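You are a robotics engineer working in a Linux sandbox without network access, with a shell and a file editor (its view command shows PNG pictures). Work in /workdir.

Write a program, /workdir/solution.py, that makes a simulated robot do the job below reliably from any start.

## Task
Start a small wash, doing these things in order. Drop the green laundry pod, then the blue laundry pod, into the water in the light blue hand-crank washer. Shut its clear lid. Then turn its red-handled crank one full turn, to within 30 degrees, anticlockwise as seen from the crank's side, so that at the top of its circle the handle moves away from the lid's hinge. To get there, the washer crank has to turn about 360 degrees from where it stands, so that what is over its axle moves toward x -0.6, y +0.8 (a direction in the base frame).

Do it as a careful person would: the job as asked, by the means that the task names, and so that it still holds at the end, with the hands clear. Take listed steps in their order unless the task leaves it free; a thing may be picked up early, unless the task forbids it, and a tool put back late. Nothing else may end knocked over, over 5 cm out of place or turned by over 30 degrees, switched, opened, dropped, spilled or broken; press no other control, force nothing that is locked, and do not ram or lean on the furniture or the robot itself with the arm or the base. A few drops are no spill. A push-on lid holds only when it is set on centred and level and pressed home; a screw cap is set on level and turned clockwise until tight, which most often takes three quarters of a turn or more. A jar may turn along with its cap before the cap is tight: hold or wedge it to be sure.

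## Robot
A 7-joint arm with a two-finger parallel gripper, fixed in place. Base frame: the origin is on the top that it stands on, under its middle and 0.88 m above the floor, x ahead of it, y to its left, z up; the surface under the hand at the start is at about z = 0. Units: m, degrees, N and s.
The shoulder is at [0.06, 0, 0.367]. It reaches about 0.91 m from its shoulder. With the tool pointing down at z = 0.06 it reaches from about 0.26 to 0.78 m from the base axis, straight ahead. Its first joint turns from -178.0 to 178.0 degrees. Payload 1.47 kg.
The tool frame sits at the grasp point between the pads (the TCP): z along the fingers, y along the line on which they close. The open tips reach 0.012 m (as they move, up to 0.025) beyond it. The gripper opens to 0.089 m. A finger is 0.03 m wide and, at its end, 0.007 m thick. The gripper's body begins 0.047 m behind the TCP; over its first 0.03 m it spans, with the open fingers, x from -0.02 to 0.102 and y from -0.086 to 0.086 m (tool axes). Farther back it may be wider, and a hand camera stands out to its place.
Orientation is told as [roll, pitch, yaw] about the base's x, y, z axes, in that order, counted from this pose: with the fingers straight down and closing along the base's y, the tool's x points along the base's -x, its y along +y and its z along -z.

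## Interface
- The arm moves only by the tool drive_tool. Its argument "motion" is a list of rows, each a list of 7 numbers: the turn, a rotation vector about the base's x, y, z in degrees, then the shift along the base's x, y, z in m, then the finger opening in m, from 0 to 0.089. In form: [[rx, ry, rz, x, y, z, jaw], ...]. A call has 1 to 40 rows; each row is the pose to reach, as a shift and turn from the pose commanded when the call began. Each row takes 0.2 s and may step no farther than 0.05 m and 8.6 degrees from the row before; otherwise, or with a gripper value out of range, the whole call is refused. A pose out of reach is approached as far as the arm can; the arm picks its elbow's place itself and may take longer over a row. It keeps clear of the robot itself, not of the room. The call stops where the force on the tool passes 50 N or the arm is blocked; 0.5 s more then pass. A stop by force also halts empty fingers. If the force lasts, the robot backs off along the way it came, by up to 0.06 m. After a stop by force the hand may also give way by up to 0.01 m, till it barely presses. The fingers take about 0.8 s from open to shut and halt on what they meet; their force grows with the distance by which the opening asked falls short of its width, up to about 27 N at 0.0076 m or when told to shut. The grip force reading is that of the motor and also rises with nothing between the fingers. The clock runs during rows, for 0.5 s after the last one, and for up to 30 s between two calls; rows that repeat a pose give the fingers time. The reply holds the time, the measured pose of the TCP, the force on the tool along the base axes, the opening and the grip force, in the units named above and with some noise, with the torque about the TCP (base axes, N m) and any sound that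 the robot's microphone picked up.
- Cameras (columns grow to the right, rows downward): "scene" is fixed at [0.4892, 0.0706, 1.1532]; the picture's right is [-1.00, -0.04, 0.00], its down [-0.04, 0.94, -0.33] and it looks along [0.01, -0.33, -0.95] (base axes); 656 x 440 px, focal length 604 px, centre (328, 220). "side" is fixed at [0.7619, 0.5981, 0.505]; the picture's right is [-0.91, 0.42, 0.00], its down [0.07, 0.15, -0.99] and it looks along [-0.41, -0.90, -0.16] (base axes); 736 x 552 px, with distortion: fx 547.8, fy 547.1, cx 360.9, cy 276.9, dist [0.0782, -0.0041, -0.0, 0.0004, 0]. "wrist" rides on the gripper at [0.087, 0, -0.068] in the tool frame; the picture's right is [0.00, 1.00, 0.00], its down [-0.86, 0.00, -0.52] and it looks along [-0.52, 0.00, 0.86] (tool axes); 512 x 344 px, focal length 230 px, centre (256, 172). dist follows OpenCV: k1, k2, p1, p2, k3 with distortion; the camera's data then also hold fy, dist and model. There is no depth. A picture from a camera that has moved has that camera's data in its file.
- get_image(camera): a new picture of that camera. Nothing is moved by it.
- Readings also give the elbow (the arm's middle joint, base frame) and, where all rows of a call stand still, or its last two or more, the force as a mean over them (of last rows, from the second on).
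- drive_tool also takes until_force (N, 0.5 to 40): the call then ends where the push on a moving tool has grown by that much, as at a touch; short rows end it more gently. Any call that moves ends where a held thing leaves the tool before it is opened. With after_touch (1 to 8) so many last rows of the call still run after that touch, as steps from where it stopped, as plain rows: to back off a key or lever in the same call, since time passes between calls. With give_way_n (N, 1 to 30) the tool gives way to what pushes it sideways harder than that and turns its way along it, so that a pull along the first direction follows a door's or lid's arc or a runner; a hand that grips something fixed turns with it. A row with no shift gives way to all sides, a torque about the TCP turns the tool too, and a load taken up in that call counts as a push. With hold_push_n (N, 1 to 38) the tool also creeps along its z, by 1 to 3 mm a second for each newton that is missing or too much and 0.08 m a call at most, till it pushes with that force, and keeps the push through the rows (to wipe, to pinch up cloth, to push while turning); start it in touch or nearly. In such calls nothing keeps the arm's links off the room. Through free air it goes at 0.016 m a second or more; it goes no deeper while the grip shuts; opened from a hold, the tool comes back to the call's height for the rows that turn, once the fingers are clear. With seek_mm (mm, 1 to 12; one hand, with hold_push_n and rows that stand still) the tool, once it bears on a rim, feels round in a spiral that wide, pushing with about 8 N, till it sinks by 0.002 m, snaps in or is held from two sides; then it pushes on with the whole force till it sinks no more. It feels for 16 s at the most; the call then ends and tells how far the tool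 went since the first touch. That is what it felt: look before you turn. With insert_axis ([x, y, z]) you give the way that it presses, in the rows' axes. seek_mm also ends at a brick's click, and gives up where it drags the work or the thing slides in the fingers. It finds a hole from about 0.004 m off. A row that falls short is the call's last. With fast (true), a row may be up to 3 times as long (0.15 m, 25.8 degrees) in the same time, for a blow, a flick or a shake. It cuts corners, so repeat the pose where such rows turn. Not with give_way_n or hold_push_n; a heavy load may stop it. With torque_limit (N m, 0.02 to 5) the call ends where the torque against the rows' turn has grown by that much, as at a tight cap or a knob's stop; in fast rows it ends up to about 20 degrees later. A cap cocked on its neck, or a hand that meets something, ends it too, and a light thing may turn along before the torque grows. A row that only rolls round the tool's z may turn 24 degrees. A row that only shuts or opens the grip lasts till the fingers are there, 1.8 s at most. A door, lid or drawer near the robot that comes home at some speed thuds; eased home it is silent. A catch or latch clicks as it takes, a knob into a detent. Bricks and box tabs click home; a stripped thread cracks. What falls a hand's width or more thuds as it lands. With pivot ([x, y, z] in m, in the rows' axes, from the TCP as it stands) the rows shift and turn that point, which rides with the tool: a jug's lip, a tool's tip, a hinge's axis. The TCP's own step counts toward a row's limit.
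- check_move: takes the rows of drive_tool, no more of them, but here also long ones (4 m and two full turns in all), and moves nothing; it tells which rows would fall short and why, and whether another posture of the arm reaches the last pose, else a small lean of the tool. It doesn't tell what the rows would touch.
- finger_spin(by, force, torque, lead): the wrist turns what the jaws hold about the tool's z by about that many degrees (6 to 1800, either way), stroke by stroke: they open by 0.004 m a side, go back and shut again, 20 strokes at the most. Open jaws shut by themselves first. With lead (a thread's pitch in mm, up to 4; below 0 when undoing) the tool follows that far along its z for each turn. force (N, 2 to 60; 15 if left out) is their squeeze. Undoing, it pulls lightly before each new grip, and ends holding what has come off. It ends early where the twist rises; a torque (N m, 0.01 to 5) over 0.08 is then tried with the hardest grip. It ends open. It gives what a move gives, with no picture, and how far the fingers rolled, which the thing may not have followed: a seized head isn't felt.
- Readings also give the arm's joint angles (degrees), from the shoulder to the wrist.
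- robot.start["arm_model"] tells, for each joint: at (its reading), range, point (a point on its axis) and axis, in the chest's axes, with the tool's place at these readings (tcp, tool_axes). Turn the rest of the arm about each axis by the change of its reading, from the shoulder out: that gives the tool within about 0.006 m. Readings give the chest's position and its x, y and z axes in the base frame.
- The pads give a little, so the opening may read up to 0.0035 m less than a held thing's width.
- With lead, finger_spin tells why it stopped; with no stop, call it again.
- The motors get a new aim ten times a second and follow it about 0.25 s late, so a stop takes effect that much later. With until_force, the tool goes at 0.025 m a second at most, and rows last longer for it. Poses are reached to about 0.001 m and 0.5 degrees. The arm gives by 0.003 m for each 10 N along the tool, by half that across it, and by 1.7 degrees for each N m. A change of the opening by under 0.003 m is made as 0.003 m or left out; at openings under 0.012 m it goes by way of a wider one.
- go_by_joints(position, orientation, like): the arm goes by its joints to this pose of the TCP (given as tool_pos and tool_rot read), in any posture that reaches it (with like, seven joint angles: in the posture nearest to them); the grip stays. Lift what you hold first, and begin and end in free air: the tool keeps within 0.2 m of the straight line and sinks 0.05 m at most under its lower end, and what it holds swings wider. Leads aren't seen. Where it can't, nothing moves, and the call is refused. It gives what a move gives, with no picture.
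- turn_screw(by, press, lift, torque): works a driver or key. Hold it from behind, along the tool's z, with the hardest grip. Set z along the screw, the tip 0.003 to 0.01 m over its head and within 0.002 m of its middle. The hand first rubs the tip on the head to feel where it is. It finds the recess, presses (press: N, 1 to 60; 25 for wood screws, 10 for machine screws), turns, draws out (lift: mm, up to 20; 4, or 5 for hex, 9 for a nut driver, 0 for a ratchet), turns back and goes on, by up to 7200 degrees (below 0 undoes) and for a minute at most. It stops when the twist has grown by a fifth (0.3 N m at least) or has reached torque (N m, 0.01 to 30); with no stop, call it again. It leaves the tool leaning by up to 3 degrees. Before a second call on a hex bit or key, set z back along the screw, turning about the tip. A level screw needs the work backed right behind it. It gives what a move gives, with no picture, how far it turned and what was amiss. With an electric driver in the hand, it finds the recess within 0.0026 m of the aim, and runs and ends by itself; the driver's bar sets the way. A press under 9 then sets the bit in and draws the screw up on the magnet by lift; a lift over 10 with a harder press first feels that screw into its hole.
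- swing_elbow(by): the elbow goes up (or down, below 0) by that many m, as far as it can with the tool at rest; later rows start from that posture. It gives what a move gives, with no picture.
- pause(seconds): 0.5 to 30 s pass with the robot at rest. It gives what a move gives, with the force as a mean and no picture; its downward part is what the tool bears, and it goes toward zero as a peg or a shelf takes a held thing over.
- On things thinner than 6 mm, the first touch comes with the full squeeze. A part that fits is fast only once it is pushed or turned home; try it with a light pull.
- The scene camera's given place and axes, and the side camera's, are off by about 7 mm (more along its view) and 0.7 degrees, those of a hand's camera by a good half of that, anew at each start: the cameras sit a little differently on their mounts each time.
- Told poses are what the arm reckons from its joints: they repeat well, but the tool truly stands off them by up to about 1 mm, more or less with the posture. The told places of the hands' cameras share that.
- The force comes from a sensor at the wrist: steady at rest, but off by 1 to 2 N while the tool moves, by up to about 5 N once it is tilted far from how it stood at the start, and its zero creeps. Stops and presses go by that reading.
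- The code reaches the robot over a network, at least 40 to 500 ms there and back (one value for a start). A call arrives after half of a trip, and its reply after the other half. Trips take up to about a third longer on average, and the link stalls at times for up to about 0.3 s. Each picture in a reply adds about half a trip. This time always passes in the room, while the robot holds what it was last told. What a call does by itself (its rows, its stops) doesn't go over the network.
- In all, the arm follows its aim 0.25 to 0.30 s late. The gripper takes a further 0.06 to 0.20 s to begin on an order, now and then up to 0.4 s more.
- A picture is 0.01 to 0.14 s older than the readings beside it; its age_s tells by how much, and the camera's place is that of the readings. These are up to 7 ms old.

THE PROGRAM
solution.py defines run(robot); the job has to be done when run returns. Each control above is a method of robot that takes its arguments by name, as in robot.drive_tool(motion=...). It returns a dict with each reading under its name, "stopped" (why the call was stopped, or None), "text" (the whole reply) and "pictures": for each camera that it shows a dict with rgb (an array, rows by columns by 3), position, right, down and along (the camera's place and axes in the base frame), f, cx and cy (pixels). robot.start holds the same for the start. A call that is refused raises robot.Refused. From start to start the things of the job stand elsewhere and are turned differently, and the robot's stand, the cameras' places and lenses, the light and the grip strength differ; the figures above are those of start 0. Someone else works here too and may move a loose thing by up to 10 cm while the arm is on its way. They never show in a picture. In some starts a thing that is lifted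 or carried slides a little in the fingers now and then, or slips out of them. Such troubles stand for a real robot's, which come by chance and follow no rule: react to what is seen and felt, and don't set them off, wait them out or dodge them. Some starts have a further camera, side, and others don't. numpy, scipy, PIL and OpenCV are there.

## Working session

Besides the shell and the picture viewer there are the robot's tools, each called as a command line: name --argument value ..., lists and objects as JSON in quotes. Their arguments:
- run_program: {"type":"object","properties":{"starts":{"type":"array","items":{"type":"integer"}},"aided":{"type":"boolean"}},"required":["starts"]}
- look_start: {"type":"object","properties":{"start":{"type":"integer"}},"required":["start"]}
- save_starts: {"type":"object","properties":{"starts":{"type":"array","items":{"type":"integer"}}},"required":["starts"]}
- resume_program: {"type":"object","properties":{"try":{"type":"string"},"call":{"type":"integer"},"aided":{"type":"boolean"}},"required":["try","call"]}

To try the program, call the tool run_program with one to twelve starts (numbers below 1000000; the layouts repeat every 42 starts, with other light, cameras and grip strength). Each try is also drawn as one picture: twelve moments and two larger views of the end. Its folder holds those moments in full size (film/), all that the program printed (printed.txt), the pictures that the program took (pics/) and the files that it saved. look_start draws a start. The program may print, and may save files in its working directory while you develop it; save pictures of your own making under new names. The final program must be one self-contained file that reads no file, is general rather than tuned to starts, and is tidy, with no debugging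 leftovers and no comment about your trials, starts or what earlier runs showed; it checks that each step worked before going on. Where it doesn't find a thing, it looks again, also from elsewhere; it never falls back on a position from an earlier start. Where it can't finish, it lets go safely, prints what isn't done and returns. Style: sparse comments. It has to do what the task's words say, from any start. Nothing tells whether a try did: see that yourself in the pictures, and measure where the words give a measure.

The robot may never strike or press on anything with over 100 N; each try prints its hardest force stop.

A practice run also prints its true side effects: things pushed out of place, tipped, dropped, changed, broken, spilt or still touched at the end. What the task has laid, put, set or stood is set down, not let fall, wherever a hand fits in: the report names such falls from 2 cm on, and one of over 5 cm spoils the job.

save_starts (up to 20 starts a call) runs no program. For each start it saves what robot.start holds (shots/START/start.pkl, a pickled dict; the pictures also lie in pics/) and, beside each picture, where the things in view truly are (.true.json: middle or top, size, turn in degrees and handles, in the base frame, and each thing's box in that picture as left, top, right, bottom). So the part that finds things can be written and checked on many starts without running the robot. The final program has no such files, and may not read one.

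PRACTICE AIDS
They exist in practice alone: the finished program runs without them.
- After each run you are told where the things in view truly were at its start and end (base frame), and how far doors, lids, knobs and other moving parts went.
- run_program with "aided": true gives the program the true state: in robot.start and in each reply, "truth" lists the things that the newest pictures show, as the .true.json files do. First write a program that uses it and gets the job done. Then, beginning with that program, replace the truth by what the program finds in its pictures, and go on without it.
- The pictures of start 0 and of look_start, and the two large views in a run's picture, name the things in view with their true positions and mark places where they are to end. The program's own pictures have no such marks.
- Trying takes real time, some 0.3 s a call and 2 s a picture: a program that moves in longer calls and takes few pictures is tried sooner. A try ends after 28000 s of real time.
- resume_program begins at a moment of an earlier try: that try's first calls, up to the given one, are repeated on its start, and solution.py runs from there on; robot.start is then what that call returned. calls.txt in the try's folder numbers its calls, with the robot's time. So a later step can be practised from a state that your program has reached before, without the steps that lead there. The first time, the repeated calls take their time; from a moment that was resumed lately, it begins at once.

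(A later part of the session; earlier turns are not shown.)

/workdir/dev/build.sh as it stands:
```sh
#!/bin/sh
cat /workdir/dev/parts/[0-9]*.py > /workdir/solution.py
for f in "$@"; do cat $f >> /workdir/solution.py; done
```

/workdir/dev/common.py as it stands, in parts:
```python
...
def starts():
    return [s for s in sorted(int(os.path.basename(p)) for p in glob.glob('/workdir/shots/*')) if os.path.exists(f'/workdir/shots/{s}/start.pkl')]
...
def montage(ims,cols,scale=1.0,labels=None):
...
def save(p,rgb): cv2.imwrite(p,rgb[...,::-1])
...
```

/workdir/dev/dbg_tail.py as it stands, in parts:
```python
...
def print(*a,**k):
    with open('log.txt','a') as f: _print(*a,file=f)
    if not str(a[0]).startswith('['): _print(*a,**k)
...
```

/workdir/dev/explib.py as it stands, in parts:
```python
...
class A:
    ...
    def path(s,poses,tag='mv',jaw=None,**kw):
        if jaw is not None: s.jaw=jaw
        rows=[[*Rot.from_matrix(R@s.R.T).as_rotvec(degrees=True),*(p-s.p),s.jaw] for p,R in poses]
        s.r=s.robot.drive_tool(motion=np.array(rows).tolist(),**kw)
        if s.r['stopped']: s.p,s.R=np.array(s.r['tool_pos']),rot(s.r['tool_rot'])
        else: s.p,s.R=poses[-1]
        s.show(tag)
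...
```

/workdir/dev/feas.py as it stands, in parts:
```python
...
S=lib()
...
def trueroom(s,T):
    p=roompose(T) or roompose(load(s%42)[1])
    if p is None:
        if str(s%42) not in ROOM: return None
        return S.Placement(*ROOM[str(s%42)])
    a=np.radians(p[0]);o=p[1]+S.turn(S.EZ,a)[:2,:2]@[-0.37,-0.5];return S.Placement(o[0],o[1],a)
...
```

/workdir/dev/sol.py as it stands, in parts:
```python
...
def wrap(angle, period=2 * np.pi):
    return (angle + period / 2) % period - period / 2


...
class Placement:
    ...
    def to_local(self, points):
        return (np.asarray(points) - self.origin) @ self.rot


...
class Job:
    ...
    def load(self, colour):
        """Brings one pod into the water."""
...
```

resume_program --try "013_start127" --call 109

```text
start 127: the program ran to its end; ended at 526 s after 40 calls; force stops 0; side effects: crank washer crank is still touched; picture: runs/030_start127/film.png
truly, at the start (base frame, m): laundry pod middle [0.217, -0.027, 0.009], turned 61.0 degrees; hand-crank washer middle [0.665, -0.023, 0.109], turned 150.0 degrees; laundry pod middle [0.367, -0.144, 0.009], turned 82.0 degrees; hand-crank washer lid middle [0.627, -0.094, 0.333], turned to 74.7 degrees (shut 0.0, open 100.0); washer crank middle [0.531, 0.066, 0.201], turned to -0.0 degrees (shut 0.0, open 360.0)
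truly, at the end (base frame, m): laundry pod middle [0.739, -0.025, 0.103], turned 134.0 degrees; hand-crank washer middle [0.664, -0.022, 0.109], turned 150.0 degrees; laundry pod middle [0.638, -0.002, 0.102], turned 110.0 degrees; hand-crank washer lid middle [0.671, -0.015, 0.218], turned to -0.0 degrees (shut 0.0, open 100.0); washer crank middle [0.531, 0.068, 0.201], turned to 2.0 degrees (shut 0.0, open 360.0); top centre laundry drawer middle [0.522, -0.106, -0.15], slid to 0.0 (shut 0.0, open 0.42)
truly, parts that move: hand-crank washer lid turns from 0 (shut) to 100 (open) degrees: 74.7 at the start, -0 to 74.7 on the way, -0 at the end; washer crank turns from 0 (shut) to 360 (open) degrees: -0 at the start, -0 to 2 on the way, 2 at the end; detergent dispenser pump slides from 0 (shut) to 14 (open) mm: -0 at the start, -0 to -0 on the way, -0 at the end; top centre laundry drawer slides from 0 (shut) to 420 (open) mm: 0 at the start, 0 to 0 on the way, 0 at the end; right laundry drawer slides from 0 (shut) to 420 (open) mm: 0 at the start, 0 to 0 on the way, 0 at the end; spin dryer power switch turns from 0 (shut) to 12 (open) degrees: -0 at the start, -0 to -0 on the way, -0 at the end; middle centre laundry drawer slides from 0 (shut) to 420 (open) mm: 0 at the start, 0 to 0 on the way, 0 at the end
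loaded for 319.7 None 0.0236 0.0236
```

resume_program --try "019_start202" --call 103

```text
start 202: the program ran to its end; ended at 508 s after 40 calls; force stops 0; side effects: crank washer crank is still touched; picture: runs/031_start202/film.png
truly, at the start (base frame, m): laundry pod middle [0.54, 0.075, 0.009], turned 93.0 degrees; hand-crank washer middle [0.647, -0.116, 0.109], turned -92.0 degrees; laundry pod middle [0.255, -0.15, 0.009], turned 126.0 degrees; hand-crank washer lid middle [0.728, -0.116, 0.333], turned to 74.7 degrees (shut 0.0, open 100.0); washer crank middle [0.632, -0.276, 0.201], turned to -0.0 degrees (shut 0.0, open 360.0)
truly, at the end (base frame, m): laundry pod middle [0.611, -0.136, 0.103], turned -113.0 degrees; hand-crank washer middle [0.647, -0.116, 0.109], turned -92.0 degrees; laundry pod middle [0.628, -0.087, 0.103], turned -39.0 degrees; hand-crank washer lid middle [0.637, -0.113, 0.218], turned to -0.0 degrees (shut 0.0, open 100.0); washer crank middle [0.631, -0.276, 0.201], turned to 1.6 degrees (shut 0.0, open 360.0); drip tub middle [0.915, -0.3, 0.014], turned 0.0 degrees; detergent dispenser pump middle [0.21, -0.342, 0.22], slid to -0.0 (shut 0.0, open 0.014); dryer sheet box middle [0.722, -0.305, 0.635], turned -179.0 degrees; colour sheet box middle [0.722, -0.37, 0.635], turned -178.0 degrees; colour sheet box middle [0.722, -0.436, 0.635], turned 178.0 degrees; top centre laundry drawer middle [0.522, -0.106, -0.15], slid to 0.0 (shut 0.0, open 0.42); detergent dispenser middle [0.21, -0.359, 0.097], turned -180.0 degrees
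truly, parts that move: hand-crank washer lid turns from 0 (shut) to 100 (open) degrees: 74.7 at the start, -0 to 74.7 on the way, -0 at the end; washer crank turns from 0 (shut) to 360 (open) degrees: -0 at the start, -0.3 to 1.7 on the way, 1.6 at the end; detergent dispenser pump slides from 0 (shut) to 14 (open) mm: -0 at the start, -0 to -0 on the way, -0 at the end; top centre laundry drawer slides from 0 (shut) to 420 (open) mm: 0 at the start, 0 to 0 on the way, 0 at the end; middle centre laundry drawer slides from 0 (shut) to 420 (open) mm: 0 at the start, 0 to 0 on the way, 0 at the end; right laundry drawer slides from 0 (shut) to 420 (open) mm: 0 at the start, 0 to 0 on the way, 0 at the end; spin dryer lid turns from 0 (shut) to 100 (open) degrees: -0 at the start, -0 to -0 on the way, -0 at the end
loaded for 295.29999999999995 None 0.0227 0.0227
```

```bash
cd /workdir; grep -v -E "fit 1|pods .*\[\]" runs/019_start189/log.txt | cut -c1-130 | awk 'NR>8' | head -150
```

```text
[  14   8]   pods blue [('(0.1935 0.0653 -41.0)', 0.92, True)]
[  30  11]    go None [7,-71,-32,99,29,83,112] dev 33 stand 1.05
[  39  11] reach Look 1.72 [-118,-12,23,163,-9,48,120] 
[  39  12]   pods green [('(-0.0223 -0.1639 40.0)', 1.0, True)]
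[  45  12] reach Pick 1.20 [-52,14,-38,151,-10,54,155] 
[  46  12]   pods green [('(-0.0218 -0.1635 40.0)', 1.0, True)]
[  49  13]   pods green [('(-0.0212 -0.1640 40.0)', 1.0, True)]
[  54  13]   grip 0.0324 10.0 F [-0.4, 0.3, 4.6] crank 1
[  68  15] reach Drop 1.37 [64,-15,22,136,-23,56,122] 
[  79  15]   tub green [-0.074  0.008  0.105]
Done: drop in the green pod
[  85  16] reach Look 1.52 [23,-14,42,164,-4,50,128] 
[  85  16]   pods blue [('(0.1949 0.0654 -35.0)', 1.0, True)]
[  95  19]    go None [118,1,-40,156,38,68,11] dev 23 room 1.05
[ 104  21] reach Pick 0.60 [126,30,-82,158,33,55,-37] 
[ 105  21]   pods blue [('(0.1936 0.0666 -40.0)', 1.0, True)]
[ 109  21]   pods blue [('(0.1930 0.0663 -41.0)', 0.9, True)]
[ 113  21]   grip 0.0316 9.5 F [-0.5, 0.3, 1.1] crank 1
[ 131  23] reach Drop 1.32 [54,-26,23,151,13,33,-140] 
[ 142  24]   tub blue [-0.048 -0.022  0.105]
Done: drop in the blue pod
[ 152  24] reach LookAtWasher 1.69 [52,-35,26,140,-3,63,62] 
[ 159  25] reach LookAtWasher 1.30 [46,-23,27,127,0,72,-131] 
[ 159  26]   fit 2 (0.1923 0.4048 304.8) c 0.6 [132  36   6] [0.97 1.   1.  ] True [ 0.4 -0.4 -0.4 -0.1  0.1  0.1]
[ 165  27]    go None [79,2,18,101,-55,82,-132] dev 8 self 2.23
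[ 166  27]    go None [79,2,18,101,-55,82,-132] dev 8 room 2.22
[ 166  27] reach TipLid 1.32 [71,2,26,101,-55,82,-132] 
[ 173  27]    ! None ['heard: click'] F [0.8, 0.1, -0.8] pos [0.1536, 0.4522, 0.4191]
[ 182  27]    go None [75,-2,18,112,-32,77,-72] dev 8 self 2.23
[ 184  27] reach PushLid 1.70 [76,-6,12,124,-8,71,-12] 
[ 189  27]    ! stopped in row 3: the force on the tool changed by as much as was asked; the commanded pose now lies on the row's 
Done: shut the lid
[ 196  28] reach LookAtWasher 1.72 [75,-15,12,124,-20,76,92] 
[ 204  28] reach LookAtWasher 1.37 [72,-9,7,112,-8,89,-154] 
[ 204  29]   fit 2 (0.1917 0.4046 304.9) c 0.2 [116  36   7] [0.94 1.   1.  ] True [ 0.4 -0.5  0.1 -0.1  0.1  0.1]
[ 228  46]    go None [92,-2,2,129,71,7,-69] dev 11 self 2.23
[ 230  46]    go None [97,3,-4,130,99,-28,-32] dev 18 room 2.18
[ 233  46] reach TurnCrank 1.22 [100,12,-6,131,133,-66,10] 0-30
[ 240  46]   grip 0.024 17.6 F [0.5, 0.5, -0.1] crank 0
[ 246  46]   grip 0.0232 17.4 F [0.3, 0.5, -0.1] crank 15
[ 265  47] reach LookAtWasher 1.54 [63,-37,15,144,-6,60,41] 
[ 271  48] reach LookAtWasher 1.45 [61,-22,16,127,-6,74,-132] 
[ 271  49]   fit 2 (0.1916 0.4042 304.5) c 28.9 [123  36  10] [0.88 1.   0.91] True [ 0.4 -0.5  0.1 -0.1  0.1  0.1]
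[ 291  63] reach TurnCrank 0.89 [111,-22,-13,161,-56,80,-157] 29-59
[ 298  63]   grip 0.0232 18.0 F [0.5, 0.5, -0.5] crank 29
[ 305  63]   grip 0.0236 17.4 F [0.6, 0.2, -0.6] crank 44
[ 322  64] reach LookAtWasher 1.46 [100,-20,-6,130,-29,76,105] 
[ 331  64] reach LookAtWasher 1.42 [98,-6,-16,110,-12,88,-130] 
[ 331  65]   fit 2 (0.1915 0.4045 304.7) c 58.8 [124  36   5] [0.94 1.   1.  ] True [ 0.4 -0.6  0.2 -0.   0.1  0.1]
[ 365  88] reach TurnCrank 1.09 [40,-30,30,152,-8,62,125] 59-89
[ 371  88]   grip 0.024 18.2 F [-0.1, 0.7, -0.2] crank 59
[ 378  88]   grip 0.0236 17.7 F [-0.9, 2.8, -0.2] crank 74
[ 389  89] reach LookAtWasher 1.72 [58,-37,25,142,-7,62,76] 
[ 397  89] reach LookAtWasher 1.32 [48,-11,29,115,-6,83,-152] 
[ 397  90]   fit 2 (0.1915 0.4044 304.8) c 88.6 [120  36   5] [0.91 1.   1.  ] True [ 0.3 -0.6  0.2 -0.   0.1  0.1]
[ 426 107] reach TurnCrank 0.96 [36,-26,26,156,-4,56,116] 89-119
[ 433 107]   grip 0.0236 17.8 F [0.2, 0.3, 0.1] crank 89
[ 439 107]   grip 0.0232 17.7 F [0.1, 0.0, 0.4] crank 104
[ 449 107] reach LookAtWasher 1.58 [46,-41,35,143,1,60,79] 
[ 459 108] reach LookAtWasher 1.45 [48,2,36,100,-15,94,-154] 
[ 459 109]   fit 2 (0.1918 0.4042 305.0) c 117.3 [121  36   1] [0.92 1.   1.  ] True [ 0.2 -0.9  0.4 -0.   0.1  0.1]
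[ 496 130] reach TurnCrank 0.68 [107,47,-76,119,37,93,63] 117-147
[ 503 130]   grip 0.024 17.3 F [-0.7, 0.2, 0.8] crank 117
[ 509 130]   grip 0.0232 17.7 F [-0.8, 0.1, 0.7] crank 132
[ 525 132] reach LookAtWasher 1.46 [76,-41,4,148,-15,60,68] 
[ 531 133] reach LookAtWasher 1.72 [80,-44,0,137,-9,73,-59] 
[ 531 133]   fit 2 (0.1915 0.4042 304.8) c 147.3 [116  36   5] [0.93 1.   1.  ] True [ 0.5 -0.6  0.3 -0.   0.2  0.1]
[ 564 153] reach TurnCrank 0.79 [111,48,-81,129,52,86,54] 147-177
[ 571 153]   grip 0.0236 17.3 F [-0.4, 0.1, 0.6] crank 147
[ 578 153]   grip 0.0236 17.7 F [-0.3, 0.3, 0.4] crank 162
[ 595 154]    go None [79,-24,4,132,-16,70,136] dev 7 room 1.88
[ 595 154] reach LookAtWasher 1.46 [85,-24,-2,132,-18,71,138] 
[ 603 155] reach LookAtWasher 1.35 [68,-58,5,160,-4,55,19] 
[ 603 156]   fit 2 (0.1915 0.4039 304.9) c 176.7 [111  35   9] [0.93 0.97 1.  ] True [ 0.5 -0.6  0.2 -0.   0.2  0.1]
[ 644 172] reach TurnCrank 0.80 [-57,74,87,142,-61,66,134] 177-207
[ 651 172]   grip 0.0236 18.0 F [-0.4, -0.7, 0.8] crank 177
[ 657 172]   grip 0.0232 17.5 F [-0.2, 0.0, -0.1] crank 192
[ 671 176]    go None [-72,92,88,152,-115,-5,150] dev 57 self 0.99
[ 686 178]    go None [67,33,84,105,-50,-16,132] dev 7 stand 1.44
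[ 691 178] reach LookAtWasher 1.26 [30,-30,44,130,2,70,102] 
[ 698 179] reach LookAtWasher 1.32 [34,-58,23,143,23,72,-35] 
[ 698 180]   fit 2 (0.1913 0.4040 304.6) c 205.9 [107  34   3] [0.91 0.94 1.  ] True [ 0.6 -0.5  0.5 -0.   0.2  0.1]
[ 738 194] reach TurnCrank 0.85 [105,50,-66,110,34,80,73] 206-236
[ 745 194]   grip 0.0236 17.6 F [2.4, 1.6, 0.2] crank 206
[ 752 194]   grip 0.0236 17.2 F [-0.4, 0.3, 0.7] crank 221
[ 770 196] reach LookAtWasher 1.40 [89,-23,-5,131,-19,72,85] 
[ 778 197] reach LookAtWasher 1.34 [86,-21,-7,123,-12,80,-156] 
[ 778 197]   fit 2 (0.1912 0.4041 303.7) c 237.1 [115  36   6] [0.87 1.   0.75] True [ 0.4 -0.5  0.4 -0.   0.2  0.1]
[ 793 208]    go None [96,-3,-11,118,10,96,-107] dev 7 room 1.52
[ 795 208]    go None [106,14,-16,114,32,111,-57] dev 6 self 2.23
[ 808 208] reach TurnCrank 0.89 [94,65,-57,81,19,100,77] 237-267
[ 815 208]   grip 0.0236 17.7 F [5.5, 2.3, 0.5] crank 237
[ 822 208]   grip 0.0232 17.5 F [5.1, 3.7, 0.3] crank 252
[ 831 209]    go refused [115,51,-57,105,-49,120,108] dev 33 room 1.31
[ 838 210] reach LookAtWasher 1.31 [76,-6,6,114,-16,82,115] 
[ 844 211] reach LookAtWasher 1.30 [55,-44,16,148,5,57,-14] 
[ 844 211]   fit 2 (0.1909 0.4035 303.4) c 268.7 [104  28   0] [0.91 0.97 0.  ] True [ 0.6 -0.6  0.4 -0.   0.2  0.1]
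[ 875 235]    go None [124,0,-38,156,82,-47,-10] dev 16 room 1.57
[ 877 235]    go None [124,1,-45,157,97,-34,36] dev 22 room 1.15
[ 879 235]    go None [124,1,-45,157,97,-34,36] dev 22 room 1.15
[ 879 235] reach TurnCrank 0.50 [102,0,-23,157,96,-34,37] 269-299
[ 885 235]   grip 0.0236 18.0 F [0.1, 0.3, -0.4] crank 269
[ 892 235]   grip 0.024 16.9 F [2.5, 2.2, 2.4] crank 284
[ 906 235] reach LookAtWasher 1.72 [65,-37,18,144,-10,62,72] 
[ 912 236] reach LookAtWasher 1.72 [52,-28,25,131,-5,72,-42] 
[ 912 237]   fit 2 (0.1908 0.4036 303.9) c 298.2 [102  34   0] [0.91 0.94 0.  ] True [ 0.5 -0.4  0.3 -0.   0.2  0.1]
[ 922 240]    go None [87,-1,-3,139,95,-26,-9] dev 15 room 1.92
[ 924 240]    go None [94,9,-14,134,128,-46,2] dev 7 room 1.31
[ 925 240] reach TurnCrank 0.71 [94,9,-14,134,129,-46,2] 298-360
[ 932 240]   grip 0.0236 17.9 F [2.7, 2.2, 1.5] crank 298
[ 939 240]   grip 0.0236 17.8 F [4.3, 2.3, 1.2] crank 319
[ 946 240]   grip 0.024 17.8 F [3.9, 2.0, 3.7] crank 339
[ 962 241]    go None [93,-16,-6,127,-25,76,115] dev 7 self 2.23
[ 963 241] reach LookAtWasher 1.59 [94,-16,-6,127,-25,76,115] 
[ 972 241] reach LookAtWasher 1.35 [96,-17,-11,125,-19,77,-139] 
[ 972 242]   fit 2 (0.1905 0.4038 304.0) c 357.5 [110  35  10] [0.87 1.   1.  ] True [ 0.4 -0.3  0.3 -0.   0.2  0.1]
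Done: turn the crank
```

```bash
cd /workdir/dev; ./build.sh dbg_tail.py
```

```text
(no output)
```

run_program --starts '[179,182,185,186,187,188,190,191]'

```text
start 179: the program ran to its end; ended at 326 s after 166 calls; force stops 0; side effects: none; picture: runs/032_start179/film.png
truly, at the start (base frame, m): laundry pod middle [0.234, 0.065, 0.009], turned -76.0 degrees; hand-crank washer middle [0.505, -0.046, 0.109], turned 157.0 degrees; laundry pod middle [0.275, -0.204, 0.009], turned -178.0 degrees; hand-crank washer lid middle [0.475, -0.12, 0.333], turned to 74.7 degrees (shut 0.0, open 100.0); washer crank middle [0.361, 0.027, 0.201], turned to -0.0 degrees (shut 0.0, open 360.0); floor cleaner bottle middle [0.09, -0.309, 0.709], turned 172.0 degrees; drain cleaner bottle middle [-0.004, -0.309, 0.699], turned 179.0 degrees; toilet cleaner bottle middle [-0.096, -0.312, 0.692], turned 171.0 degrees; toilet cleaner bottle middle [-0.092, -0.375, 0.692], turned -180.0 degrees
truly, at the end (base frame, m): laundry pod middle [0.5, 0.028, 0.103], turned 89.0 degrees; hand-crank washer middle [0.505, -0.046, 0.109], turned 157.0 degrees; laundry pod middle [0.522, -0.034, 0.103], turned -69.0 degrees; hand-crank washer lid middle [0.511, -0.038, 0.218], turned to -0.0 degrees (shut 0.0, open 100.0); washer crank middle [0.361, 0.026, 0.201], turned to 359.7 degrees (shut 0.0, open 360.0); detergent dispenser pump middle [0.21, -0.342, 0.22], slid to -0.0 (shut 0.0, open 0.014); dryer sheet box middle [0.722, -0.305, 0.635], turned -179.0 degrees
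truly, parts that move: hand-crank washer lid turns from 0 (shut) to 100 (open) degrees: 74.7 at the start, -0 to 74.7 on the way, -0 at the end; washer crank turns from 0 (shut) to 360 (open) degrees: -0 at the start, -0 to 359.7 on the way, 359.7 at the end; top centre laundry drawer slides from 0 (shut) to 420 (open) mm: 0 at the start, 0 to 0 on the way, 0 at the end; right laundry drawer slides from 0 (shut) to 420 (open) mm: 0 at the start, 0 to 0 on the way, 0 at the end; detergent dispenser pump slides from 0 (shut) to 14 (open) mm: -0 at the start, -0 to -0 on the way, -0 at the end
Done: drop in the green pod
Done: drop in the blue pod
Done: shut the lid
Done: turn the crank

start 182: the program ran to its end; ended at 341 s after 176 calls; force stops 0; side effects: none; picture: runs/032_start182/film.png
truly, at the start (base frame, m): laundry pod middle [0.339, -0.015, 0.009], turned 137.0 degrees; hand-crank washer middle [0.625, -0.059, 0.109], turned -47.0 degrees; laundry pod middle [0.369, -0.084, 0.009], turned 3.0 degrees; hand-crank washer lid middle [0.682, -0.002, 0.333], turned to 74.7 degrees (shut 0.0, open 100.0); washer crank middle [0.729, -0.182, 0.201], turned to -0.0 degrees (shut 0.0, open 360.0); floor cleaner bottle middle [0.09, -0.309, 0.709], turned 172.0 degrees; drain cleaner bottle middle [-0.004, -0.309, 0.699], turned 179.0 degrees
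truly, at the end (base frame, m): laundry pod middle [0.609, -0.095, 0.103], turned 24.0 degrees; hand-crank washer middle [0.626, -0.059, 0.109], turned -47.0 degrees; laundry pod middle [0.59, -0.04, 0.103], turned -24.0 degrees; hand-crank washer lid middle [0.617, -0.064, 0.218], turned to -0.0 degrees (shut 0.0, open 100.0); washer crank middle [0.732, -0.18, 0.201], turned to 355.9 degrees (shut 0.0, open 360.0); dryer sheet box middle [0.722, -0.305, 0.635], turned -179.0 degrees; colour sheet box middle [0.722, -0.37, 0.635], turned -178.0 degrees; salt block middle [0.864, -0.313, 0.62], turned -177.0 degrees
truly, parts that move: hand-crank washer lid turns from 0 (shut) to 100 (open) degrees: 74.7 at the start, -0 to 74.7 on the way, -0 at the end; washer crank turns from 0 (shut) to 360 (open) degrees: -0 at the start, -0.6 to 355.9 on the way, 355.9 at the end; detergent dispenser pump slides from 0 (shut) to 14 (open) mm: -0 at the start, -0 to -0 on the way, -0 at the end; top centre laundry drawer slides from 0 (shut) to 420 (open) mm: 0 at the start, 0 to 0 on the way, 0 at the end; middle centre laundry drawer slides from 0 (shut) to 420 (open) mm: 0 at the start, 0 to 0 on the way, 0 at the end; spin dryer power switch turns from 0 (shut) to 12 (open) degrees: -0 at the start, -0 to -0 on the way, -0 at the end; spin dryer lid turns from 0 (shut) to 100 (open) degrees: -0 at the start, -0 to -0 on the way, -0 at the end; spin dryer drum turns from 0 (shut) to 360 (open) degrees: -0 at the start, -0 to -0 on the way, -0 at the end
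Done: drop in the green pod
Done: drop in the blue pod
Done: shut the lid
Done: turn the crank

start 185: the program ran to its end; ended at 323 s after 152 calls; force stops 0; side effects: none; picture: runs/032_start185/film.png
truly, at the start (base frame, m): laundry pod middle [0.192, -0.146, 0.009], turned 119.0 degrees; hand-crank washer middle [0.379, -0.578, 0.109], turned 49.0 degrees; laundry pod middle [0.165, -0.389, 0.009], turned 53.0 degrees; hand-crank washer lid middle [0.317, -0.527, 0.333], turned to 74.7 degrees (shut 0.0, open 100.0); washer crank middle [0.492, -0.464, 0.201], turned to -0.0 degrees (shut 0.0, open 360.0)
truly, at the end (base frame, m): laundry pod middle [0.398, -0.582, 0.103], turned 95.0 degrees; hand-crank washer middle [0.378, -0.578, 0.109], turned 49.0 degrees; laundry pod middle [0.438, -0.629, 0.103], turned -100.0 degrees; hand-crank washer lid middle [0.384, -0.586, 0.218], turned to -0.0 degrees (shut 0.0, open 100.0); washer crank middle [0.491, -0.463, 0.201], turned to 359.5 degrees (shut 0.0, open 360.0); dryer sheet box middle [0.295, -0.727, 0.635], turned 136.0 degrees; colour sheet box middle [0.249, -0.772, 0.635], turned 137.0 degrees; salt block middle [0.39, -0.832, 0.62], turned 138.0 degrees; colour sheet box middle [0.202, -0.819, 0.635], turned 133.0 degrees; dryer sheet box middle [0.333, -0.882, 0.635], turned 139.0 degrees
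truly, parts that move: hand-crank washer lid turns from 0 (shut) to 100 (open) degrees: 74.7 at the start, -0 to 74.7 on the way, -0 at the end; washer crank turns from 0 (shut) to 360 (open) degrees: -0 at the start, -0 to 359.5 on the way, 359.5 at the end; top centre laundry drawer slides from 0 (shut) to 420 (open) mm: 0 at the start, 0 to 0 on the way, 0 at the end; detergent dispenser pump slides from 0 (shut) to 14 (open) mm: -0 at the start, -0 to -0 on the way, -0 at the end; right laundry drawer slides from 0 (shut) to 420 (open) mm: 0 at the start, 0 to 0 on the way, 0 at the end; spin dryer lid turns from 0 (shut) to 100 (open) degrees: -0 at the start, -0 to -0 on the way, -0 at the end; spin dryer power switch turns from 0 (shut) to 12 (open) degrees: -0 at the start, -0 to -0 on the way, -0 at the end; spin dryer drum turns from 0 (shut) to 360 (open) degrees: -0 at the start, -0 to -0 on the way, -0 at the end
Done: drop in the green pod
Done: drop in the blue pod
Done: shut the lid
Done: turn the crank

start 186: the program ran to its end; ended at 381 s after 205 calls; force stops 0; side effects: none; picture: runs/032_start186/film.png
truly, at the start (base frame, m): laundry pod middle [0.189, -0.132, 0.009], turned 160.0 degrees; hand-crank washer middle [0.343, -0.557, 0.109], turned -7.0 degrees; laundry pod middle [0.125, -0.231, 0.009], turned 61.0 degrees; hand-crank washer lid middle [0.35, -0.477, 0.333], turned to 74.7 degrees (shut 0.0, open 100.0); washer crank middle [0.501, -0.586, 0.201], turned to -0.0 degrees (shut 0.0, open 360.0)
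truly, at the end (base frame, m): laundry pod middle [0.397, -0.594, 0.102], turned -147.0 degrees; hand-crank washer middle [0.343, -0.557, 0.109], turned -7.0 degrees; laundry pod middle [0.386, -0.542, 0.103], turned 75.0 degrees; hand-crank washer lid middle [0.339, -0.567, 0.218], turned to -0.0 degrees (shut 0.0, open 100.0); washer crank middle [0.501, -0.585, 0.201], turned to 359.3 degrees (shut 0.0, open 360.0); dryer sheet box middle [0.26, -0.691, 0.635], turned 136.0 degrees; salt block middle [0.355, -0.797, 0.62], turned 138.0 degrees; colour sheet box middle [0.213, -0.737, 0.635], turned 137.0 degrees; dryer sheet box middle [0.298, -0.847, 0.635], turned 139.0 degrees; colour sheet box middle [0.167, -0.783, 0.635], turned 133.0 degrees; spin dryer lid middle [0.581, -0.918, 0.281], turned to -0.0 degrees (shut 0.0, open 100.0)
truly, parts that move: hand-crank washer lid turns from 0 (shut) to 100 (open) degrees: 74.7 at the start, -0 to 74.7 on the way, -0 at the end; washer crank turns from 0 (shut) to 360 (open) degrees: -0 at the start, -0.7 to 359.3 on the way, 359.3 at the end; detergent dispenser pump slides from 0 (shut) to 14 (open) mm: -0 at the start, -0 to -0 on the way, -0 at the end; top centre laundry drawer slides from 0 (shut) to 420 (open) mm: 0 at the start, 0 to 0 on the way, 0 at the end; right laundry drawer slides from 0 (shut) to 420 (open) mm: 0 at the start, 0 to 0 on the way, 0 at the end; spin dryer power switch turns from 0 (shut) to 12 (open) degrees: -0 at the start, -0 to -0 on the way, -0 at the end; spin dryer lid turns from 0 (shut) to 100 (open) degrees: -0 at the start, -0 to -0 on the way, -0 at the end; spin dryer drum turns from 0 (shut) to 360 (open) degrees: -0 at the start, -0 to -0 on the way, -0 at the end
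Done: drop in the green pod
Done: drop in the blue pod
Done: shut the lid
Done: turn the crank

start 187: the program ran to its end; ended at 278 s after 167 calls; force stops 0; side effects: none; picture: runs/032_start187/film.png
truly, at the start (base frame, m): laundry pod middle [0.184, 0.01, 0.009], turned -151.0 degrees; hand-crank washer middle [0.55, -0.076, 0.109], turned 48.0 degrees; laundry pod middle [0.057, -0.149, 0.009], turned 73.0 degrees; hand-crank washer lid middle [0.488, -0.024, 0.333], turned to 74.7 degrees (shut 0.0, open 100.0); washer crank middle [0.663, 0.038, 0.201], turned to -0.0 degrees (shut 0.0, open 360.0)
truly, at the end (base frame, m): laundry pod middle [0.596, -0.122, 0.102], turned 13.0 degrees; hand-crank washer middle [0.55, -0.076, 0.109], turned 48.0 degrees; laundry pod middle [0.057, -0.149, 0.009], turned 73.0 degrees; hand-crank washer lid middle [0.488, -0.024, 0.333], turned to 74.6 degrees (shut 0.0, open 100.0); washer crank middle [0.663, 0.038, 0.201], turned to 0.1 degrees (shut 0.0, open 360.0); laundry jug middle [-0.015, -0.309, 0.073], turned 29.0 degrees; detergent dispenser middle [0.21, -0.359, 0.097], turned -180.0 degrees; detergent dispenser pump middle [0.21, -0.342, 0.22], slid to -0.0 (shut 0.0, open 0.014); right laundry drawer middle [-0.044, -0.106, -0.15], slid to 0.0 (shut 0.0, open 0.42); delicates wash bottle middle [-0.21, -0.399, 0.109], turned 180.0 degrees; delicates wash bottle cap middle [-0.21, -0.399, 0.212], turned 180.0 degrees
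truly, parts that move: hand-crank washer lid turns from 0 (shut) to 100 (open) degrees: 74.7 at the start, 74.6 to 74.7 on the way, 74.6 at the end; washer crank turns from 0 (shut) to 360 (open) degrees: -0 at the start, -0 to 0.1 on the way, 0.1 at the end; detergent dispenser pump slides from 0 (shut) to 14 (open) mm: -0 at the start, -0 to -0 on the way, -0 at the end; right laundry drawer slides from 0 (shut) to 420 (open) mm: 0 at the start, 0 to 0 on the way, 0 at the end; spin dryer power switch turns from 0 (shut) to 12 (open) degrees: -0 at the start, -0 to -0 on the way, -0 at the end; spin dryer lid turns from 0 (shut) to 100 (open) degrees: -0 at the start, -0 to -0 on the way, -0 at the end
Done: drop in the green pod
Stopped: the blue pod could not be brought to the tub. Not done: drop in the blue pod, shut the lid, turn the crank

start 188: the program ran to its end; ended at 187 s after 91 calls; force stops 0; side effects: none; picture: runs/032_start188/film.png
truly, at the start (base frame, m): laundry pod middle [0.312, -0.012, 0.009], turned 19.0 degrees; hand-crank washer middle [0.567, -0.12, 0.109], turned 148.0 degrees; laundry pod middle [0.256, -0.208, 0.009], turned -91.0 degrees; hand-crank washer lid middle [0.526, -0.189, 0.333], turned to 74.7 degrees (shut 0.0, open 100.0); washer crank middle [0.436, -0.026, 0.201], turned to -0.0 degrees (shut 0.0, open 360.0); floor cleaner bottle middle [0.09, -0.309, 0.709], turned 172.0 degrees; dryer sheet box middle [0.722, -0.305, 0.635], turned -179.0 degrees; floor cleaner bottle middle [0.091, -0.382, 0.709], turned 175.0 degrees; colour sheet box middle [0.722, -0.37, 0.635], turned -178.0 degrees
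truly, at the end (base frame, m): laundry pod middle [0.568, -0.09, 0.102], turned -61.0 degrees; hand-crank washer middle [0.567, -0.12, 0.109], turned 148.0 degrees; laundry pod middle [0.635, -0.122, 0.103], turned 49.0 degrees; hand-crank washer lid middle [0.574, -0.112, 0.218], turned to -0.0 degrees (shut 0.0, open 100.0); washer crank middle [0.436, -0.026, 0.201], turned to -0.1 degrees (shut 0.0, open 360.0); dryer sheet box middle [0.722, -0.305, 0.635], turned -179.0 degrees; colour sheet box middle [0.722, -0.37, 0.635], turned -178.0 degrees; salt block middle [0.864, -0.313, 0.62], turned -177.0 degrees
truly, parts that move: hand-crank washer lid turns from 0 (shut) to 100 (open) degrees: 74.7 at the start, -0 to 74.7 on the way, -0 at the end; washer crank turns from 0 (shut) to 360 (open) degrees: -0 at the start, -0.1 to -0 on the way, -0.1 at the end; detergent dispenser pump slides from 0 (shut) to 14 (open) mm: -0 at the start, -0 to -0 on the way, -0 at the end
Done: drop in the green pod
Done: drop in the blue pod
Stopped: the lid did not come down. Not done: shut the lid, turn the crank

start 190: the program ran to its end; ended at 361 s after 162 calls; force stops 0; side effects: none; picture: runs/032_start190/film.png
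truly, at the start (base frame, m): laundry pod middle [0.369, 0.05, 0.009], turned 53.0 degrees; hand-crank washer middle [0.665, -0.068, 0.109], turned 115.0 degrees; laundry pod middle [0.339, -0.016, 0.009], turned -106.0 degrees; hand-crank washer lid middle [0.593, -0.104, 0.333], turned to 74.7 degrees (shut 0.0, open 100.0); washer crank middle [0.607, 0.082, 0.201], turned to -0.0 degrees (shut 0.0, open 360.0); floor cleaner bottle middle [0.09, -0.309, 0.709], turned 172.0 degrees; dryer sheet box middle [0.722, -0.305, 0.635], turned -179.0 degrees
truly, at the end (base frame, m): laundry pod middle [0.738, -0.038, 0.103], turned 95.0 degrees; hand-crank washer middle [0.665, -0.067, 0.109], turned 115.0 degrees; laundry pod middle [0.605, -0.069, 0.103], turned 57.0 degrees; hand-crank washer lid middle [0.675, -0.066, 0.218], turned to -0.0 degrees (shut 0.0, open 100.0); washer crank middle [0.605, 0.082, 0.201], turned to 358.8 degrees (shut 0.0, open 360.0); dryer sheet box middle [0.722, -0.305, 0.635], turned -179.0 degrees; salt block middle [0.864, -0.313, 0.62], turned -177.0 degrees; colour sheet box middle [0.722, -0.37, 0.635], turned -178.0 degrees
truly, parts that move: hand-crank washer lid turns from 0 (shut) to 100 (open) degrees: 74.7 at the start, -0 to 74.7 on the way, -0 at the end; washer crank turns from 0 (shut) to 360 (open) degrees: -0 at the start, -0 to 358.8 on the way, 358.8 at the end; top centre laundry drawer slides from 0 (shut) to 420 (open) mm: 0 at the start, 0 to 0 on the way, 0 at the end; detergent dispenser pump slides from 0 (shut) to 14 (open) mm: -0 at the start, -0 to -0 on the way, -0 at the end; right laundry drawer slides from 0 (shut) to 420 (open) mm: 0 at the start, 0 to 0 on the way, 0 at the end; spin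 dryer power switch turns from 0 (shut) to 12 (open) degrees: -0 at the start, -0 to -0 on the way, -0 at the end
Done: drop in the green pod
Done: drop in the blue pod
Done: shut the lid
Done: turn the crank

start 191: the program ran to its end; ended at 228 s after 143 calls; force stops 0; side effects: none; picture: runs/032_start191/film.png
truly, at the start (base frame, m): laundry pod middle [0.208, -0.022, 0.009], turned -10.0 degrees; hand-crank washer middle [0.709, -0.019, 0.109], turned 77.0 degrees; laundry pod middle [0.498, 0.044, 0.009], turned -43.0 degrees; hand-crank washer lid middle [0.63, -0.003, 0.333], turned to 74.7 degrees (shut 0.0, open 100.0); washer crank middle [0.754, 0.136, 0.201], turned to -0.0 degrees (shut 0.0, open 360.0); floor cleaner bottle middle [0.09, -0.309, 0.709], turned 172.0 degrees; floor cleaner bottle middle [0.091, -0.382, 0.709], turned 175.0 degrees; floor cleaner bottle cap middle [0.09, -0.309, 0.822], turned 172.0 degrees; drain cleaner bottle middle [-0.004, -0.309, 0.699], turned 179.0 degrees; floor cleaner bottle cap middle [0.091, -0.382, 0.822], turned 175.0 degrees; drain cleaner bottle middle [-0.004, -0.38, 0.699], turned -178.0 degrees; drain cleaner bottle cap middle [-0.004, -0.309, 0.802], turned 179.0 degrees; drain cleaner bottle cap middle [-0.004, -0.38, 0.802], turned -178.0 degrees; toilet cleaner bottle middle [-0.096, -0.312, 0.692], turned 171.0 degrees; toilet cleaner bottle middle [-0.092, -0.375, 0.692], turned -180.0 degrees; toilet cleaner bottle cap middle [-0.096, -0.312, 0.787], turned 171.0 degrees
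truly, at the end (base frame, m): laundry pod middle [0.723, 0.051, 0.103], turned 85.0 degrees; hand-crank washer middle [0.709, -0.019, 0.109], turned 77.0 degrees; laundry pod middle [0.781, -0.034, 0.103], turned 86.0 degrees; hand-crank washer lid middle [0.631, -0.003, 0.333], turned to 74.6 degrees (shut 0.0, open 100.0); washer crank middle [0.753, 0.136, 0.201], turned to -0.6 degrees (shut 0.0, open 360.0); delicates wash bottle cap middle [-0.21, -0.399, 0.212], turned 180.0 degrees; delicates wash bottle middle [-0.21, -0.399, 0.109], turned 180.0 degrees; laundry jug middle [-0.01, -0.299, 0.073], turned 20.0 degrees; scouring sponge middle [-0.2, 0.0, 0.014]; soap box middle [-0.289, -0.304, 0.619], turned 175.0 degrees; plug middle [-0.44, -0.432, -0.006], turned 180.0 degrees; detergent dispenser pump middle [0.21, -0.342, 0.22], slid to -0.0 (shut 0.0, open 0.014); right laundry drawer middle [-0.044, -0.106, -0.15], slid to 0.0 (shut 0.0, open 0.42); toilet cleaner bottle middle [-0.096, -0.312, 0.692], turned 171.0 degrees
truly, parts that move: hand-crank washer lid turns from 0 (shut) to 100 (open) degrees: 74.7 at the start, 74.6 to 74.7 on the way, 74.6 at the end; washer crank turns from 0 (shut) to 360 (open) degrees: -0 at the start, -0.6 to -0 on the way, -0.6 at the end; detergent dispenser pump slides from 0 (shut) to 14 (open) mm: -0 at the start, -0 to -0 on the way, -0 at the end; top centre laundry drawer slides from 0 (shut) to 420 (open) mm: 0 at the start, 0 to 0 on the way, 0 at the end; right laundry drawer slides from 0 (shut) to 420 (open) mm: 0 at the start, 0 to 0 on the way, 0 at the end; spin dryer power switch turns from 0 (shut) to 12 (open) degrees: -0 at the start, -0 to -0 on the way, -0 at the end; spin dryer lid turns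 from 0 (shut) to 100 (open) degrees: -0 at the start, -0 to -0 on the way, -0 at the end; spin dryer drum turns from 0 (shut) to 360 (open) degrees: -0 at the start, -0 to -0 on the way, -0 at the end
Done: drop in the green pod
Stopped: the blue pod was not found. Not done: drop in the blue pod, shut the lid, turn the crank
```

```bash
cd /workdir; echo 187; sed -n '/green pod/,$p' runs/032_start187/log.txt | cut -c1-130 | head -40; echo 188; sed -n '/blue pod/,$p' runs/032_start188/log.txt | cut -c1-260; echo 191; sed -n '/green pod/,$p' runs/032_start191/log.txt | cut -c1-130 | head -24
```

```text
187
Done: drop in the green pod
[  83  13]    go None [-33,2,13,77,43,94,8] dev 15 self 2.23
[  93  13] reach Look 1.31 [-128,-15,36,164,17,55,140] 
[  93  13]   pods blue [('(0.0563 -0.1501 -17.0)', 1.0, True)]
[  97  15] reach Pick 0.87 [-140,-3,25,163,17,51,148] 
[  98  15]   pods blue [('(0.0564 -0.1506 -17.0)', 0.77, True)]
[ 101  15]    ! stopped in row 2: the force on the tool changed by as much as was asked; the commanded pose now lies on the row's 
[ 101  15]   pods blue [('(0.0551 -0.1495 -19.0)', 0.56, True)]
[ 103  15]    ! stopped in row 1: the force on the tool changed by as much as was asked; the commanded pose now lies on the row's 
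[ 115  16] reach Look 1.31 [-69,-15,-5,165,-9,50,130] 
[ 115  16]   pods blue [('(0.0565 -0.1508 -19.0)', 1.0, True)]
[ 124  17] reach Pick 0.86 [-141,-1,27,162,17,50,150] 
[ 125  17]   pods blue [('(0.0568 -0.1510 -16.0)', 0.89, True)]
[ 129  17]   pods blue []
[ 137  18]    go None [-139,0,-4,152,25,63,78] dev 10 self 2.23
[ 138  18]    go None [-139,2,-19,148,28,60,51] dev 16 room 1.88
[ 141  18]    go None [-132,-1,-21,152,27,64,-17] dev 16 room 2.18
[ 147  18] reach Look 1.58 [-126,-5,-18,163,23,56,-146] 
[ 147  19]   pods blue [('(0.0565 -0.1497 -14.0)', 1.0, True)]
[ 151  20]    go None [-136,-6,-10,159,26,52,-70] dev 8 self 2.23
[ 154  20]    go None [-146,-7,-3,155,28,48,6] dev 10 self 2.23
[ 157  20]    go None [-143,-4,10,155,12,60,80] dev 12 room 2.10
[ 159  20]    go None [-136,-1,21,162,16,49,149] dev 14 room 0.78
[ 160  20]    go None [-136,-1,21,162,16,49,149] dev 14 room 0.77
[ 160  20] reach Pick 0.56 [-121,-1,6,162,16,49,149] 
[ 162  20]   pods blue [('(0.0575 -0.1498 -20.0)', 0.89, True)]
[ 166  21]   pods blue []
[ 174  21] reach Look 1.41 [-129,-27,41,163,21,57,145] 
[ 174  21]   pods blue [('(0.0562 -0.1503 -18.0)', 1.0, True)]
[ 177  22] reach Pick 0.86 [-145,-2,31,162,17,50,150] 
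[ 178  22]   pods blue [('(0.0556 -0.1493 -23.0)', 0.84, True)]
[ 182  22]   pods blue []
[ 195  24] reach Look 1.32 [-58,-7,10,163,-17,52,134] 
[ 195  24]   pods blue [('(0.0566 -0.1504 -15.0)', 1.0, True)]
[ 204  25]    go None [-137,-2,24,163,16,48,147] dev 7 room 0.81
[ 205  25]    go None [-137,-2,24,163,16,48,147] dev 8 room 0.78
[ 205  25] reach Pick 0.71 [-130,-2,17,163,16,48,148] 
[ 206  26]   pods blue [('(0.0567 -0.1506 -17.0)', 0.93, True)]
[ 210  26]   pods blue []
[ 216  26] reach Look 1.45 [-119,-21,27,163,12,55,154] 
188
Done: drop in the blue pod
[ 146  17] reach LookAtWasher 1.72 [32,9,-29,98,-13,82,115] 
[ 146  17]   fit 1 (0.5737 -0.1124 147.9) c 0.1 [72 18  0] [1. 1. 0.] True 
[ 156  17] reach LookAtWasher 1.54 [17,5,-30,100,5,80,-95] 
[ 156  18]   fit 1 (0.5733 -0.1123 148.2) c 0.7 [65 18  5] [0.97 1.   1.  ] True 
[ 156  18]   fit 2 (0.5735 -0.1123 148.0) c 0.5 [136  36   5] [0.98 1.   1.  ] True [  3.3   1.7 -11.6  -0.1   0.    0.1]
[ 161  19]    go None [28,6,-32,87,-34,95,-57] dev 6 self 2.23
[ 162  19] reach TipLid 1.31 [32,6,-36,87,-33,95,-58] 
[ 169  19]    ! None ['heard: click'] F [0.1, 0.7, -0.7] pos [0.5689, -0.1041, 0.4291]
[ 180  20] reach PushLid 1.93 [7,34,-16,71,2,84,11] 
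Stopped: the lid did not come down. Not done: shut the lid, turn the crank
191
Done: drop in the green pod
[  93  20] reach Look 1.51 [36,29,-20,111,-7,56,134] 
[  93  20]   pods blue [('(0.4990 0.0419 -43.0)', 1.0, True)]
[  96  21] reach Pick 1.56 [29,22,-22,129,9,35,133] 
[  97  21]   pods blue [('(0.5005 0.0423 -43.0)', 1.0, True)]
[ 100  21]   pods blue [('(0.4986 0.0411 -46.0)', 1.0, True)]
[ 104  21]   grip 0.0312 11.8 F [-0.9, -0.3, 3.3] crank -1
[ 120  24] reach Drop 0.77 [-6,40,-27,82,77,78,44] 
[ 120  25]   fit 1 (0.7193 -0.0245 78.1) c 1.6 [59  8  0] [0.97 0.44 0.  ] True 
[ 130  25]   tub blue None
[ 140  26]    go None [19,3,1,123,-15,38,75] dev 7 lid 2.04
[ 141  26]    go None [13,-1,3,134,-49,30,65] dev 11 self 2.23
[ 142  26] reach Look 1.49 [1,-6,3,137,-56,18,61] 
[ 142  26]   tub blue None
[ 145  27] reach Look 1.41 [-7,-6,12,138,-51,19,50] 
[ 145  27]   tub blue None
[ 160  28] reach Look 1.33 [-42,68,19,63,31,65,-140] 
[ 160  28]   pods blue []
[ 171  30] reach Look 1.27 [6,57,-42,54,40,82,38] 
[ 171  30]   pods blue []
[ 171  30]   pods blue []
[ 174  30] reach Look 1.56 [12,55,-36,46,34,79,-17] 
[ 174  30]   pods blue []
[ 178  31] reach Look 1.38 [7,48,-28,56,-5,74,80] 
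```

```bash
cd /workdir/dev; cat mont.py; ls ../runs/032_start191/pics | grep png | sed -n 1,22p | tr '\n' ' '; echo; ls ../runs/032_start187/pics | grep png | sed -n 1,22p | tr '\n' ' '; cat rv.py
```

```text
import sys;sys.path.insert(0,'/workdir/dev')
from common import *
d=sys.argv[1];fs=sorted(glob.glob(f'/workdir/runs/{d}/pics/*_wrist.png'))
a,b=int(sys.argv[2]),int(sys.argv[3]);fs=fs[a:b]
sc=float(sys.argv[4]) if len(sys.argv)>4 else 0.8
save('/tmp/m.png',montage([cv2.imread(f)[...,::-1].copy() for f in fs],3,sc,[os.path.basename(f)[:3] for f in fs]))
000_scene.png 000_side.png 000_wrist.png 009_wrist.png 014_wrist.png 023_wrist.png 028_wrist.png 030_wrist.png 047_wrist.png 053_wrist.png 062_wrist.png 067_wrist.png 070_wrist.png 085_wrist.png 091_wrist.png 102_wrist.png 105_wrist.png 118_wrist.png 126_wrist.png 127_scene.png 130_wrist.png 133_wrist.png 
000_scene.png 000_side.png 000_wrist.png 005_wrist.png 010_wrist.png 021_wrist.png 026_wrist.png 029_wrist.png 042_wrist.png 049_wrist.png 062_wrist.png 067_wrist.png 069_wrist.png 081_wrist.png 089_wrist.png 092_wrist.png 104_wrist.png 112_wrist.png 115_wrist.png 121_wrist.png 125_wrist.png 127_wrist.png from feas import *
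import re
def runviews(run):
    "yields (n, View, info) for the pictures that the program took"
    d=glob.glob(f'/workdir/runs/*{run}')[-1];info=[json.loads(l) for l in open(d+'/views.txt')] if os.path.exists(d+'/views.txt') else None
    log=open(d+'/log.txt').read();m=re.search(r'fit 2 .*True \[(.*)\]',log);mount=np.array(m.group(1).split(),float)*[1e-3,1e-3,1e-3,S.DEG,S.DEG,S.DEG] if m else np.zeros(6)
    r=re.findall(r'room \d \S+ \((.*)\)',log)[-1].split();room=S.Placement(float(r[0]),float(r[1]),float(r[2])*S.DEG)
    fs=[f for f in sorted(glob.glob(d+'/pics/*.png')) if not os.path.basename(f).startswith('000')]
    for k,f in enumerate(fs):
        j=json.load(open(f[:-3]+'json'));j['rgb']=cv2.imread(f)[...,::-1].copy();wr='wrist' in f
        if info: i=info[k];q=np.array(i['q']);jaw=i['jaw']
        else:
            i={};jaw=.062;ax=np.array([j['right'],j['down'],j['along']]).T;rot=ax@S.CAMERA_AXES.T;pos=np.array(j['position'])-rot@S.CAMERA_AT
            q,miss=S.solve(np.random.default_rng(0).uniform(S.EASY_LOW,S.EASY_HIGH,(30,7))*[.5,.5,.2,1,.3,1,1],pos[None],rot[None],60);q=q[miss.argmin()]
        v=S.View(j,wr,q,jaw);v.remount(mount);i['room_']=room
        yield int(os.path.basename(f)[:3]),v,i
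```

```bash
cd /workdir/dev; python - <<'E'
from common import *
fs=[f'/workdir/runs/032_start191/pics/{n:03d}_wrist.png' for n in (91,102,105)]+[f'/workdir/runs/032_start187/pics/{n:03d}_wrist.png' for n in (62,67,69)]
save('/tmp/m.png',montage([cv2.imread(f)[...,::-1].copy() for f in fs],3,1.0,[os.path.basename(f)[:3] for f in fs]))
E
grep -A3 "! stopped" ../runs/032_start187/log.txt | grep "!" | sed 's/stopped.*got//' | head
```

```text
[ 101  15]    !  [] F [0.5, -0.2, 1.0] pos [0.0278, -0.1689, 0.1023]
[ 103  15]    !  [] F [0.0, -0.3, 0.3] pos [0.0281, -0.1688, 0.1007]
```

View /tmp/m.png

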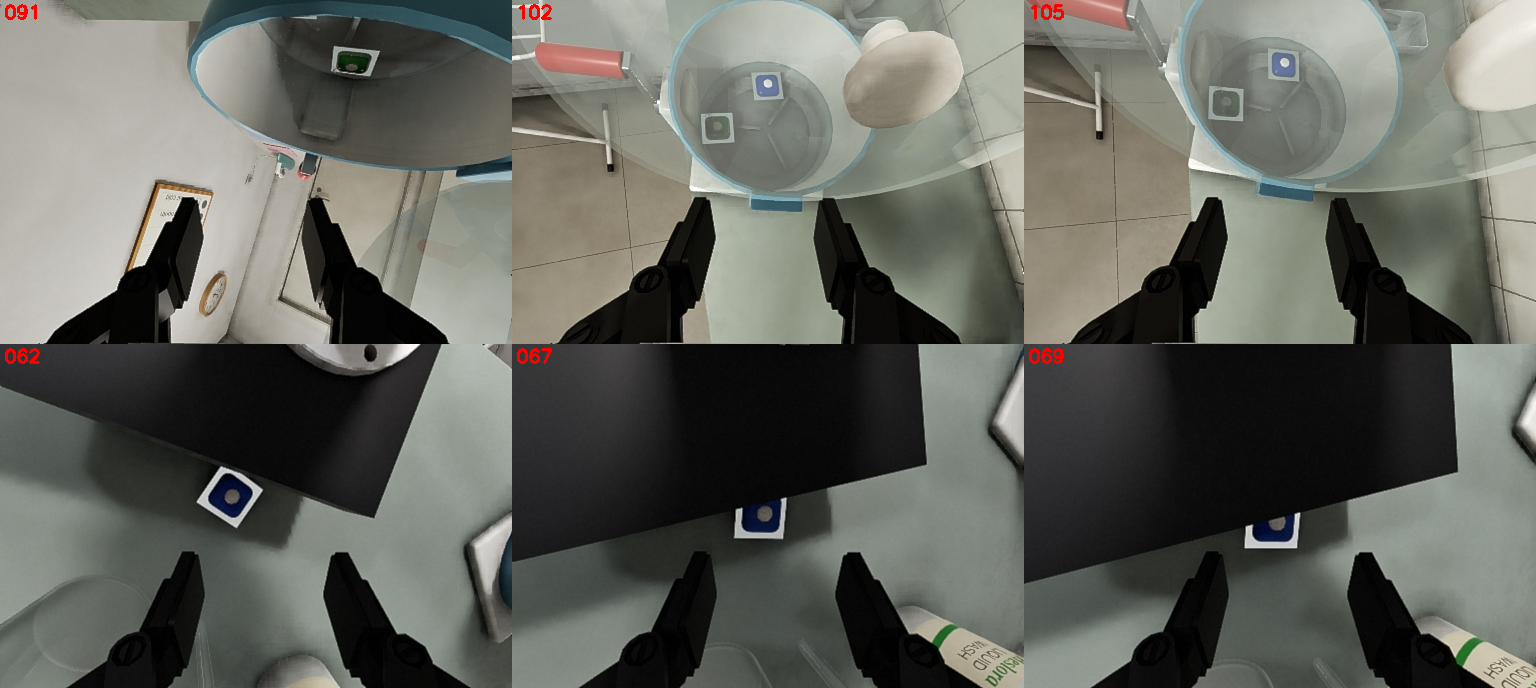

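```bash
cd /workdir/dev; cat > jug.py <<'E'
from feas import *
import collections
D=collections.defaultdict(list)
for s in starts():
    d,T=load(s);r=trueroom(s,T)
    if r is None: continue
    for o in T['others']:
        p=r.to_local(o['centre'])
        if 0<p[2]<0.4 and 'size' in o: D[o['name']].append((s,p.round(3).tolist(),round(float(S.wrap(o['yaw']-np.degrees(r.yaw),360))),o['size']))
for k,v in D.items():
    a=np.array([x[1] for x in v]);print(k,len(v),a.min(0),a.max(0),sorted(set(x[2] for x in v)),v[0][3])
    if 'jug' in k: print([x[:3] for x in v])
E
OMP_NUM_THREADS=1 python jug.py; grep -l -i jug ../runs/*/printed.txt | head -3
```

```text
(no output)
```

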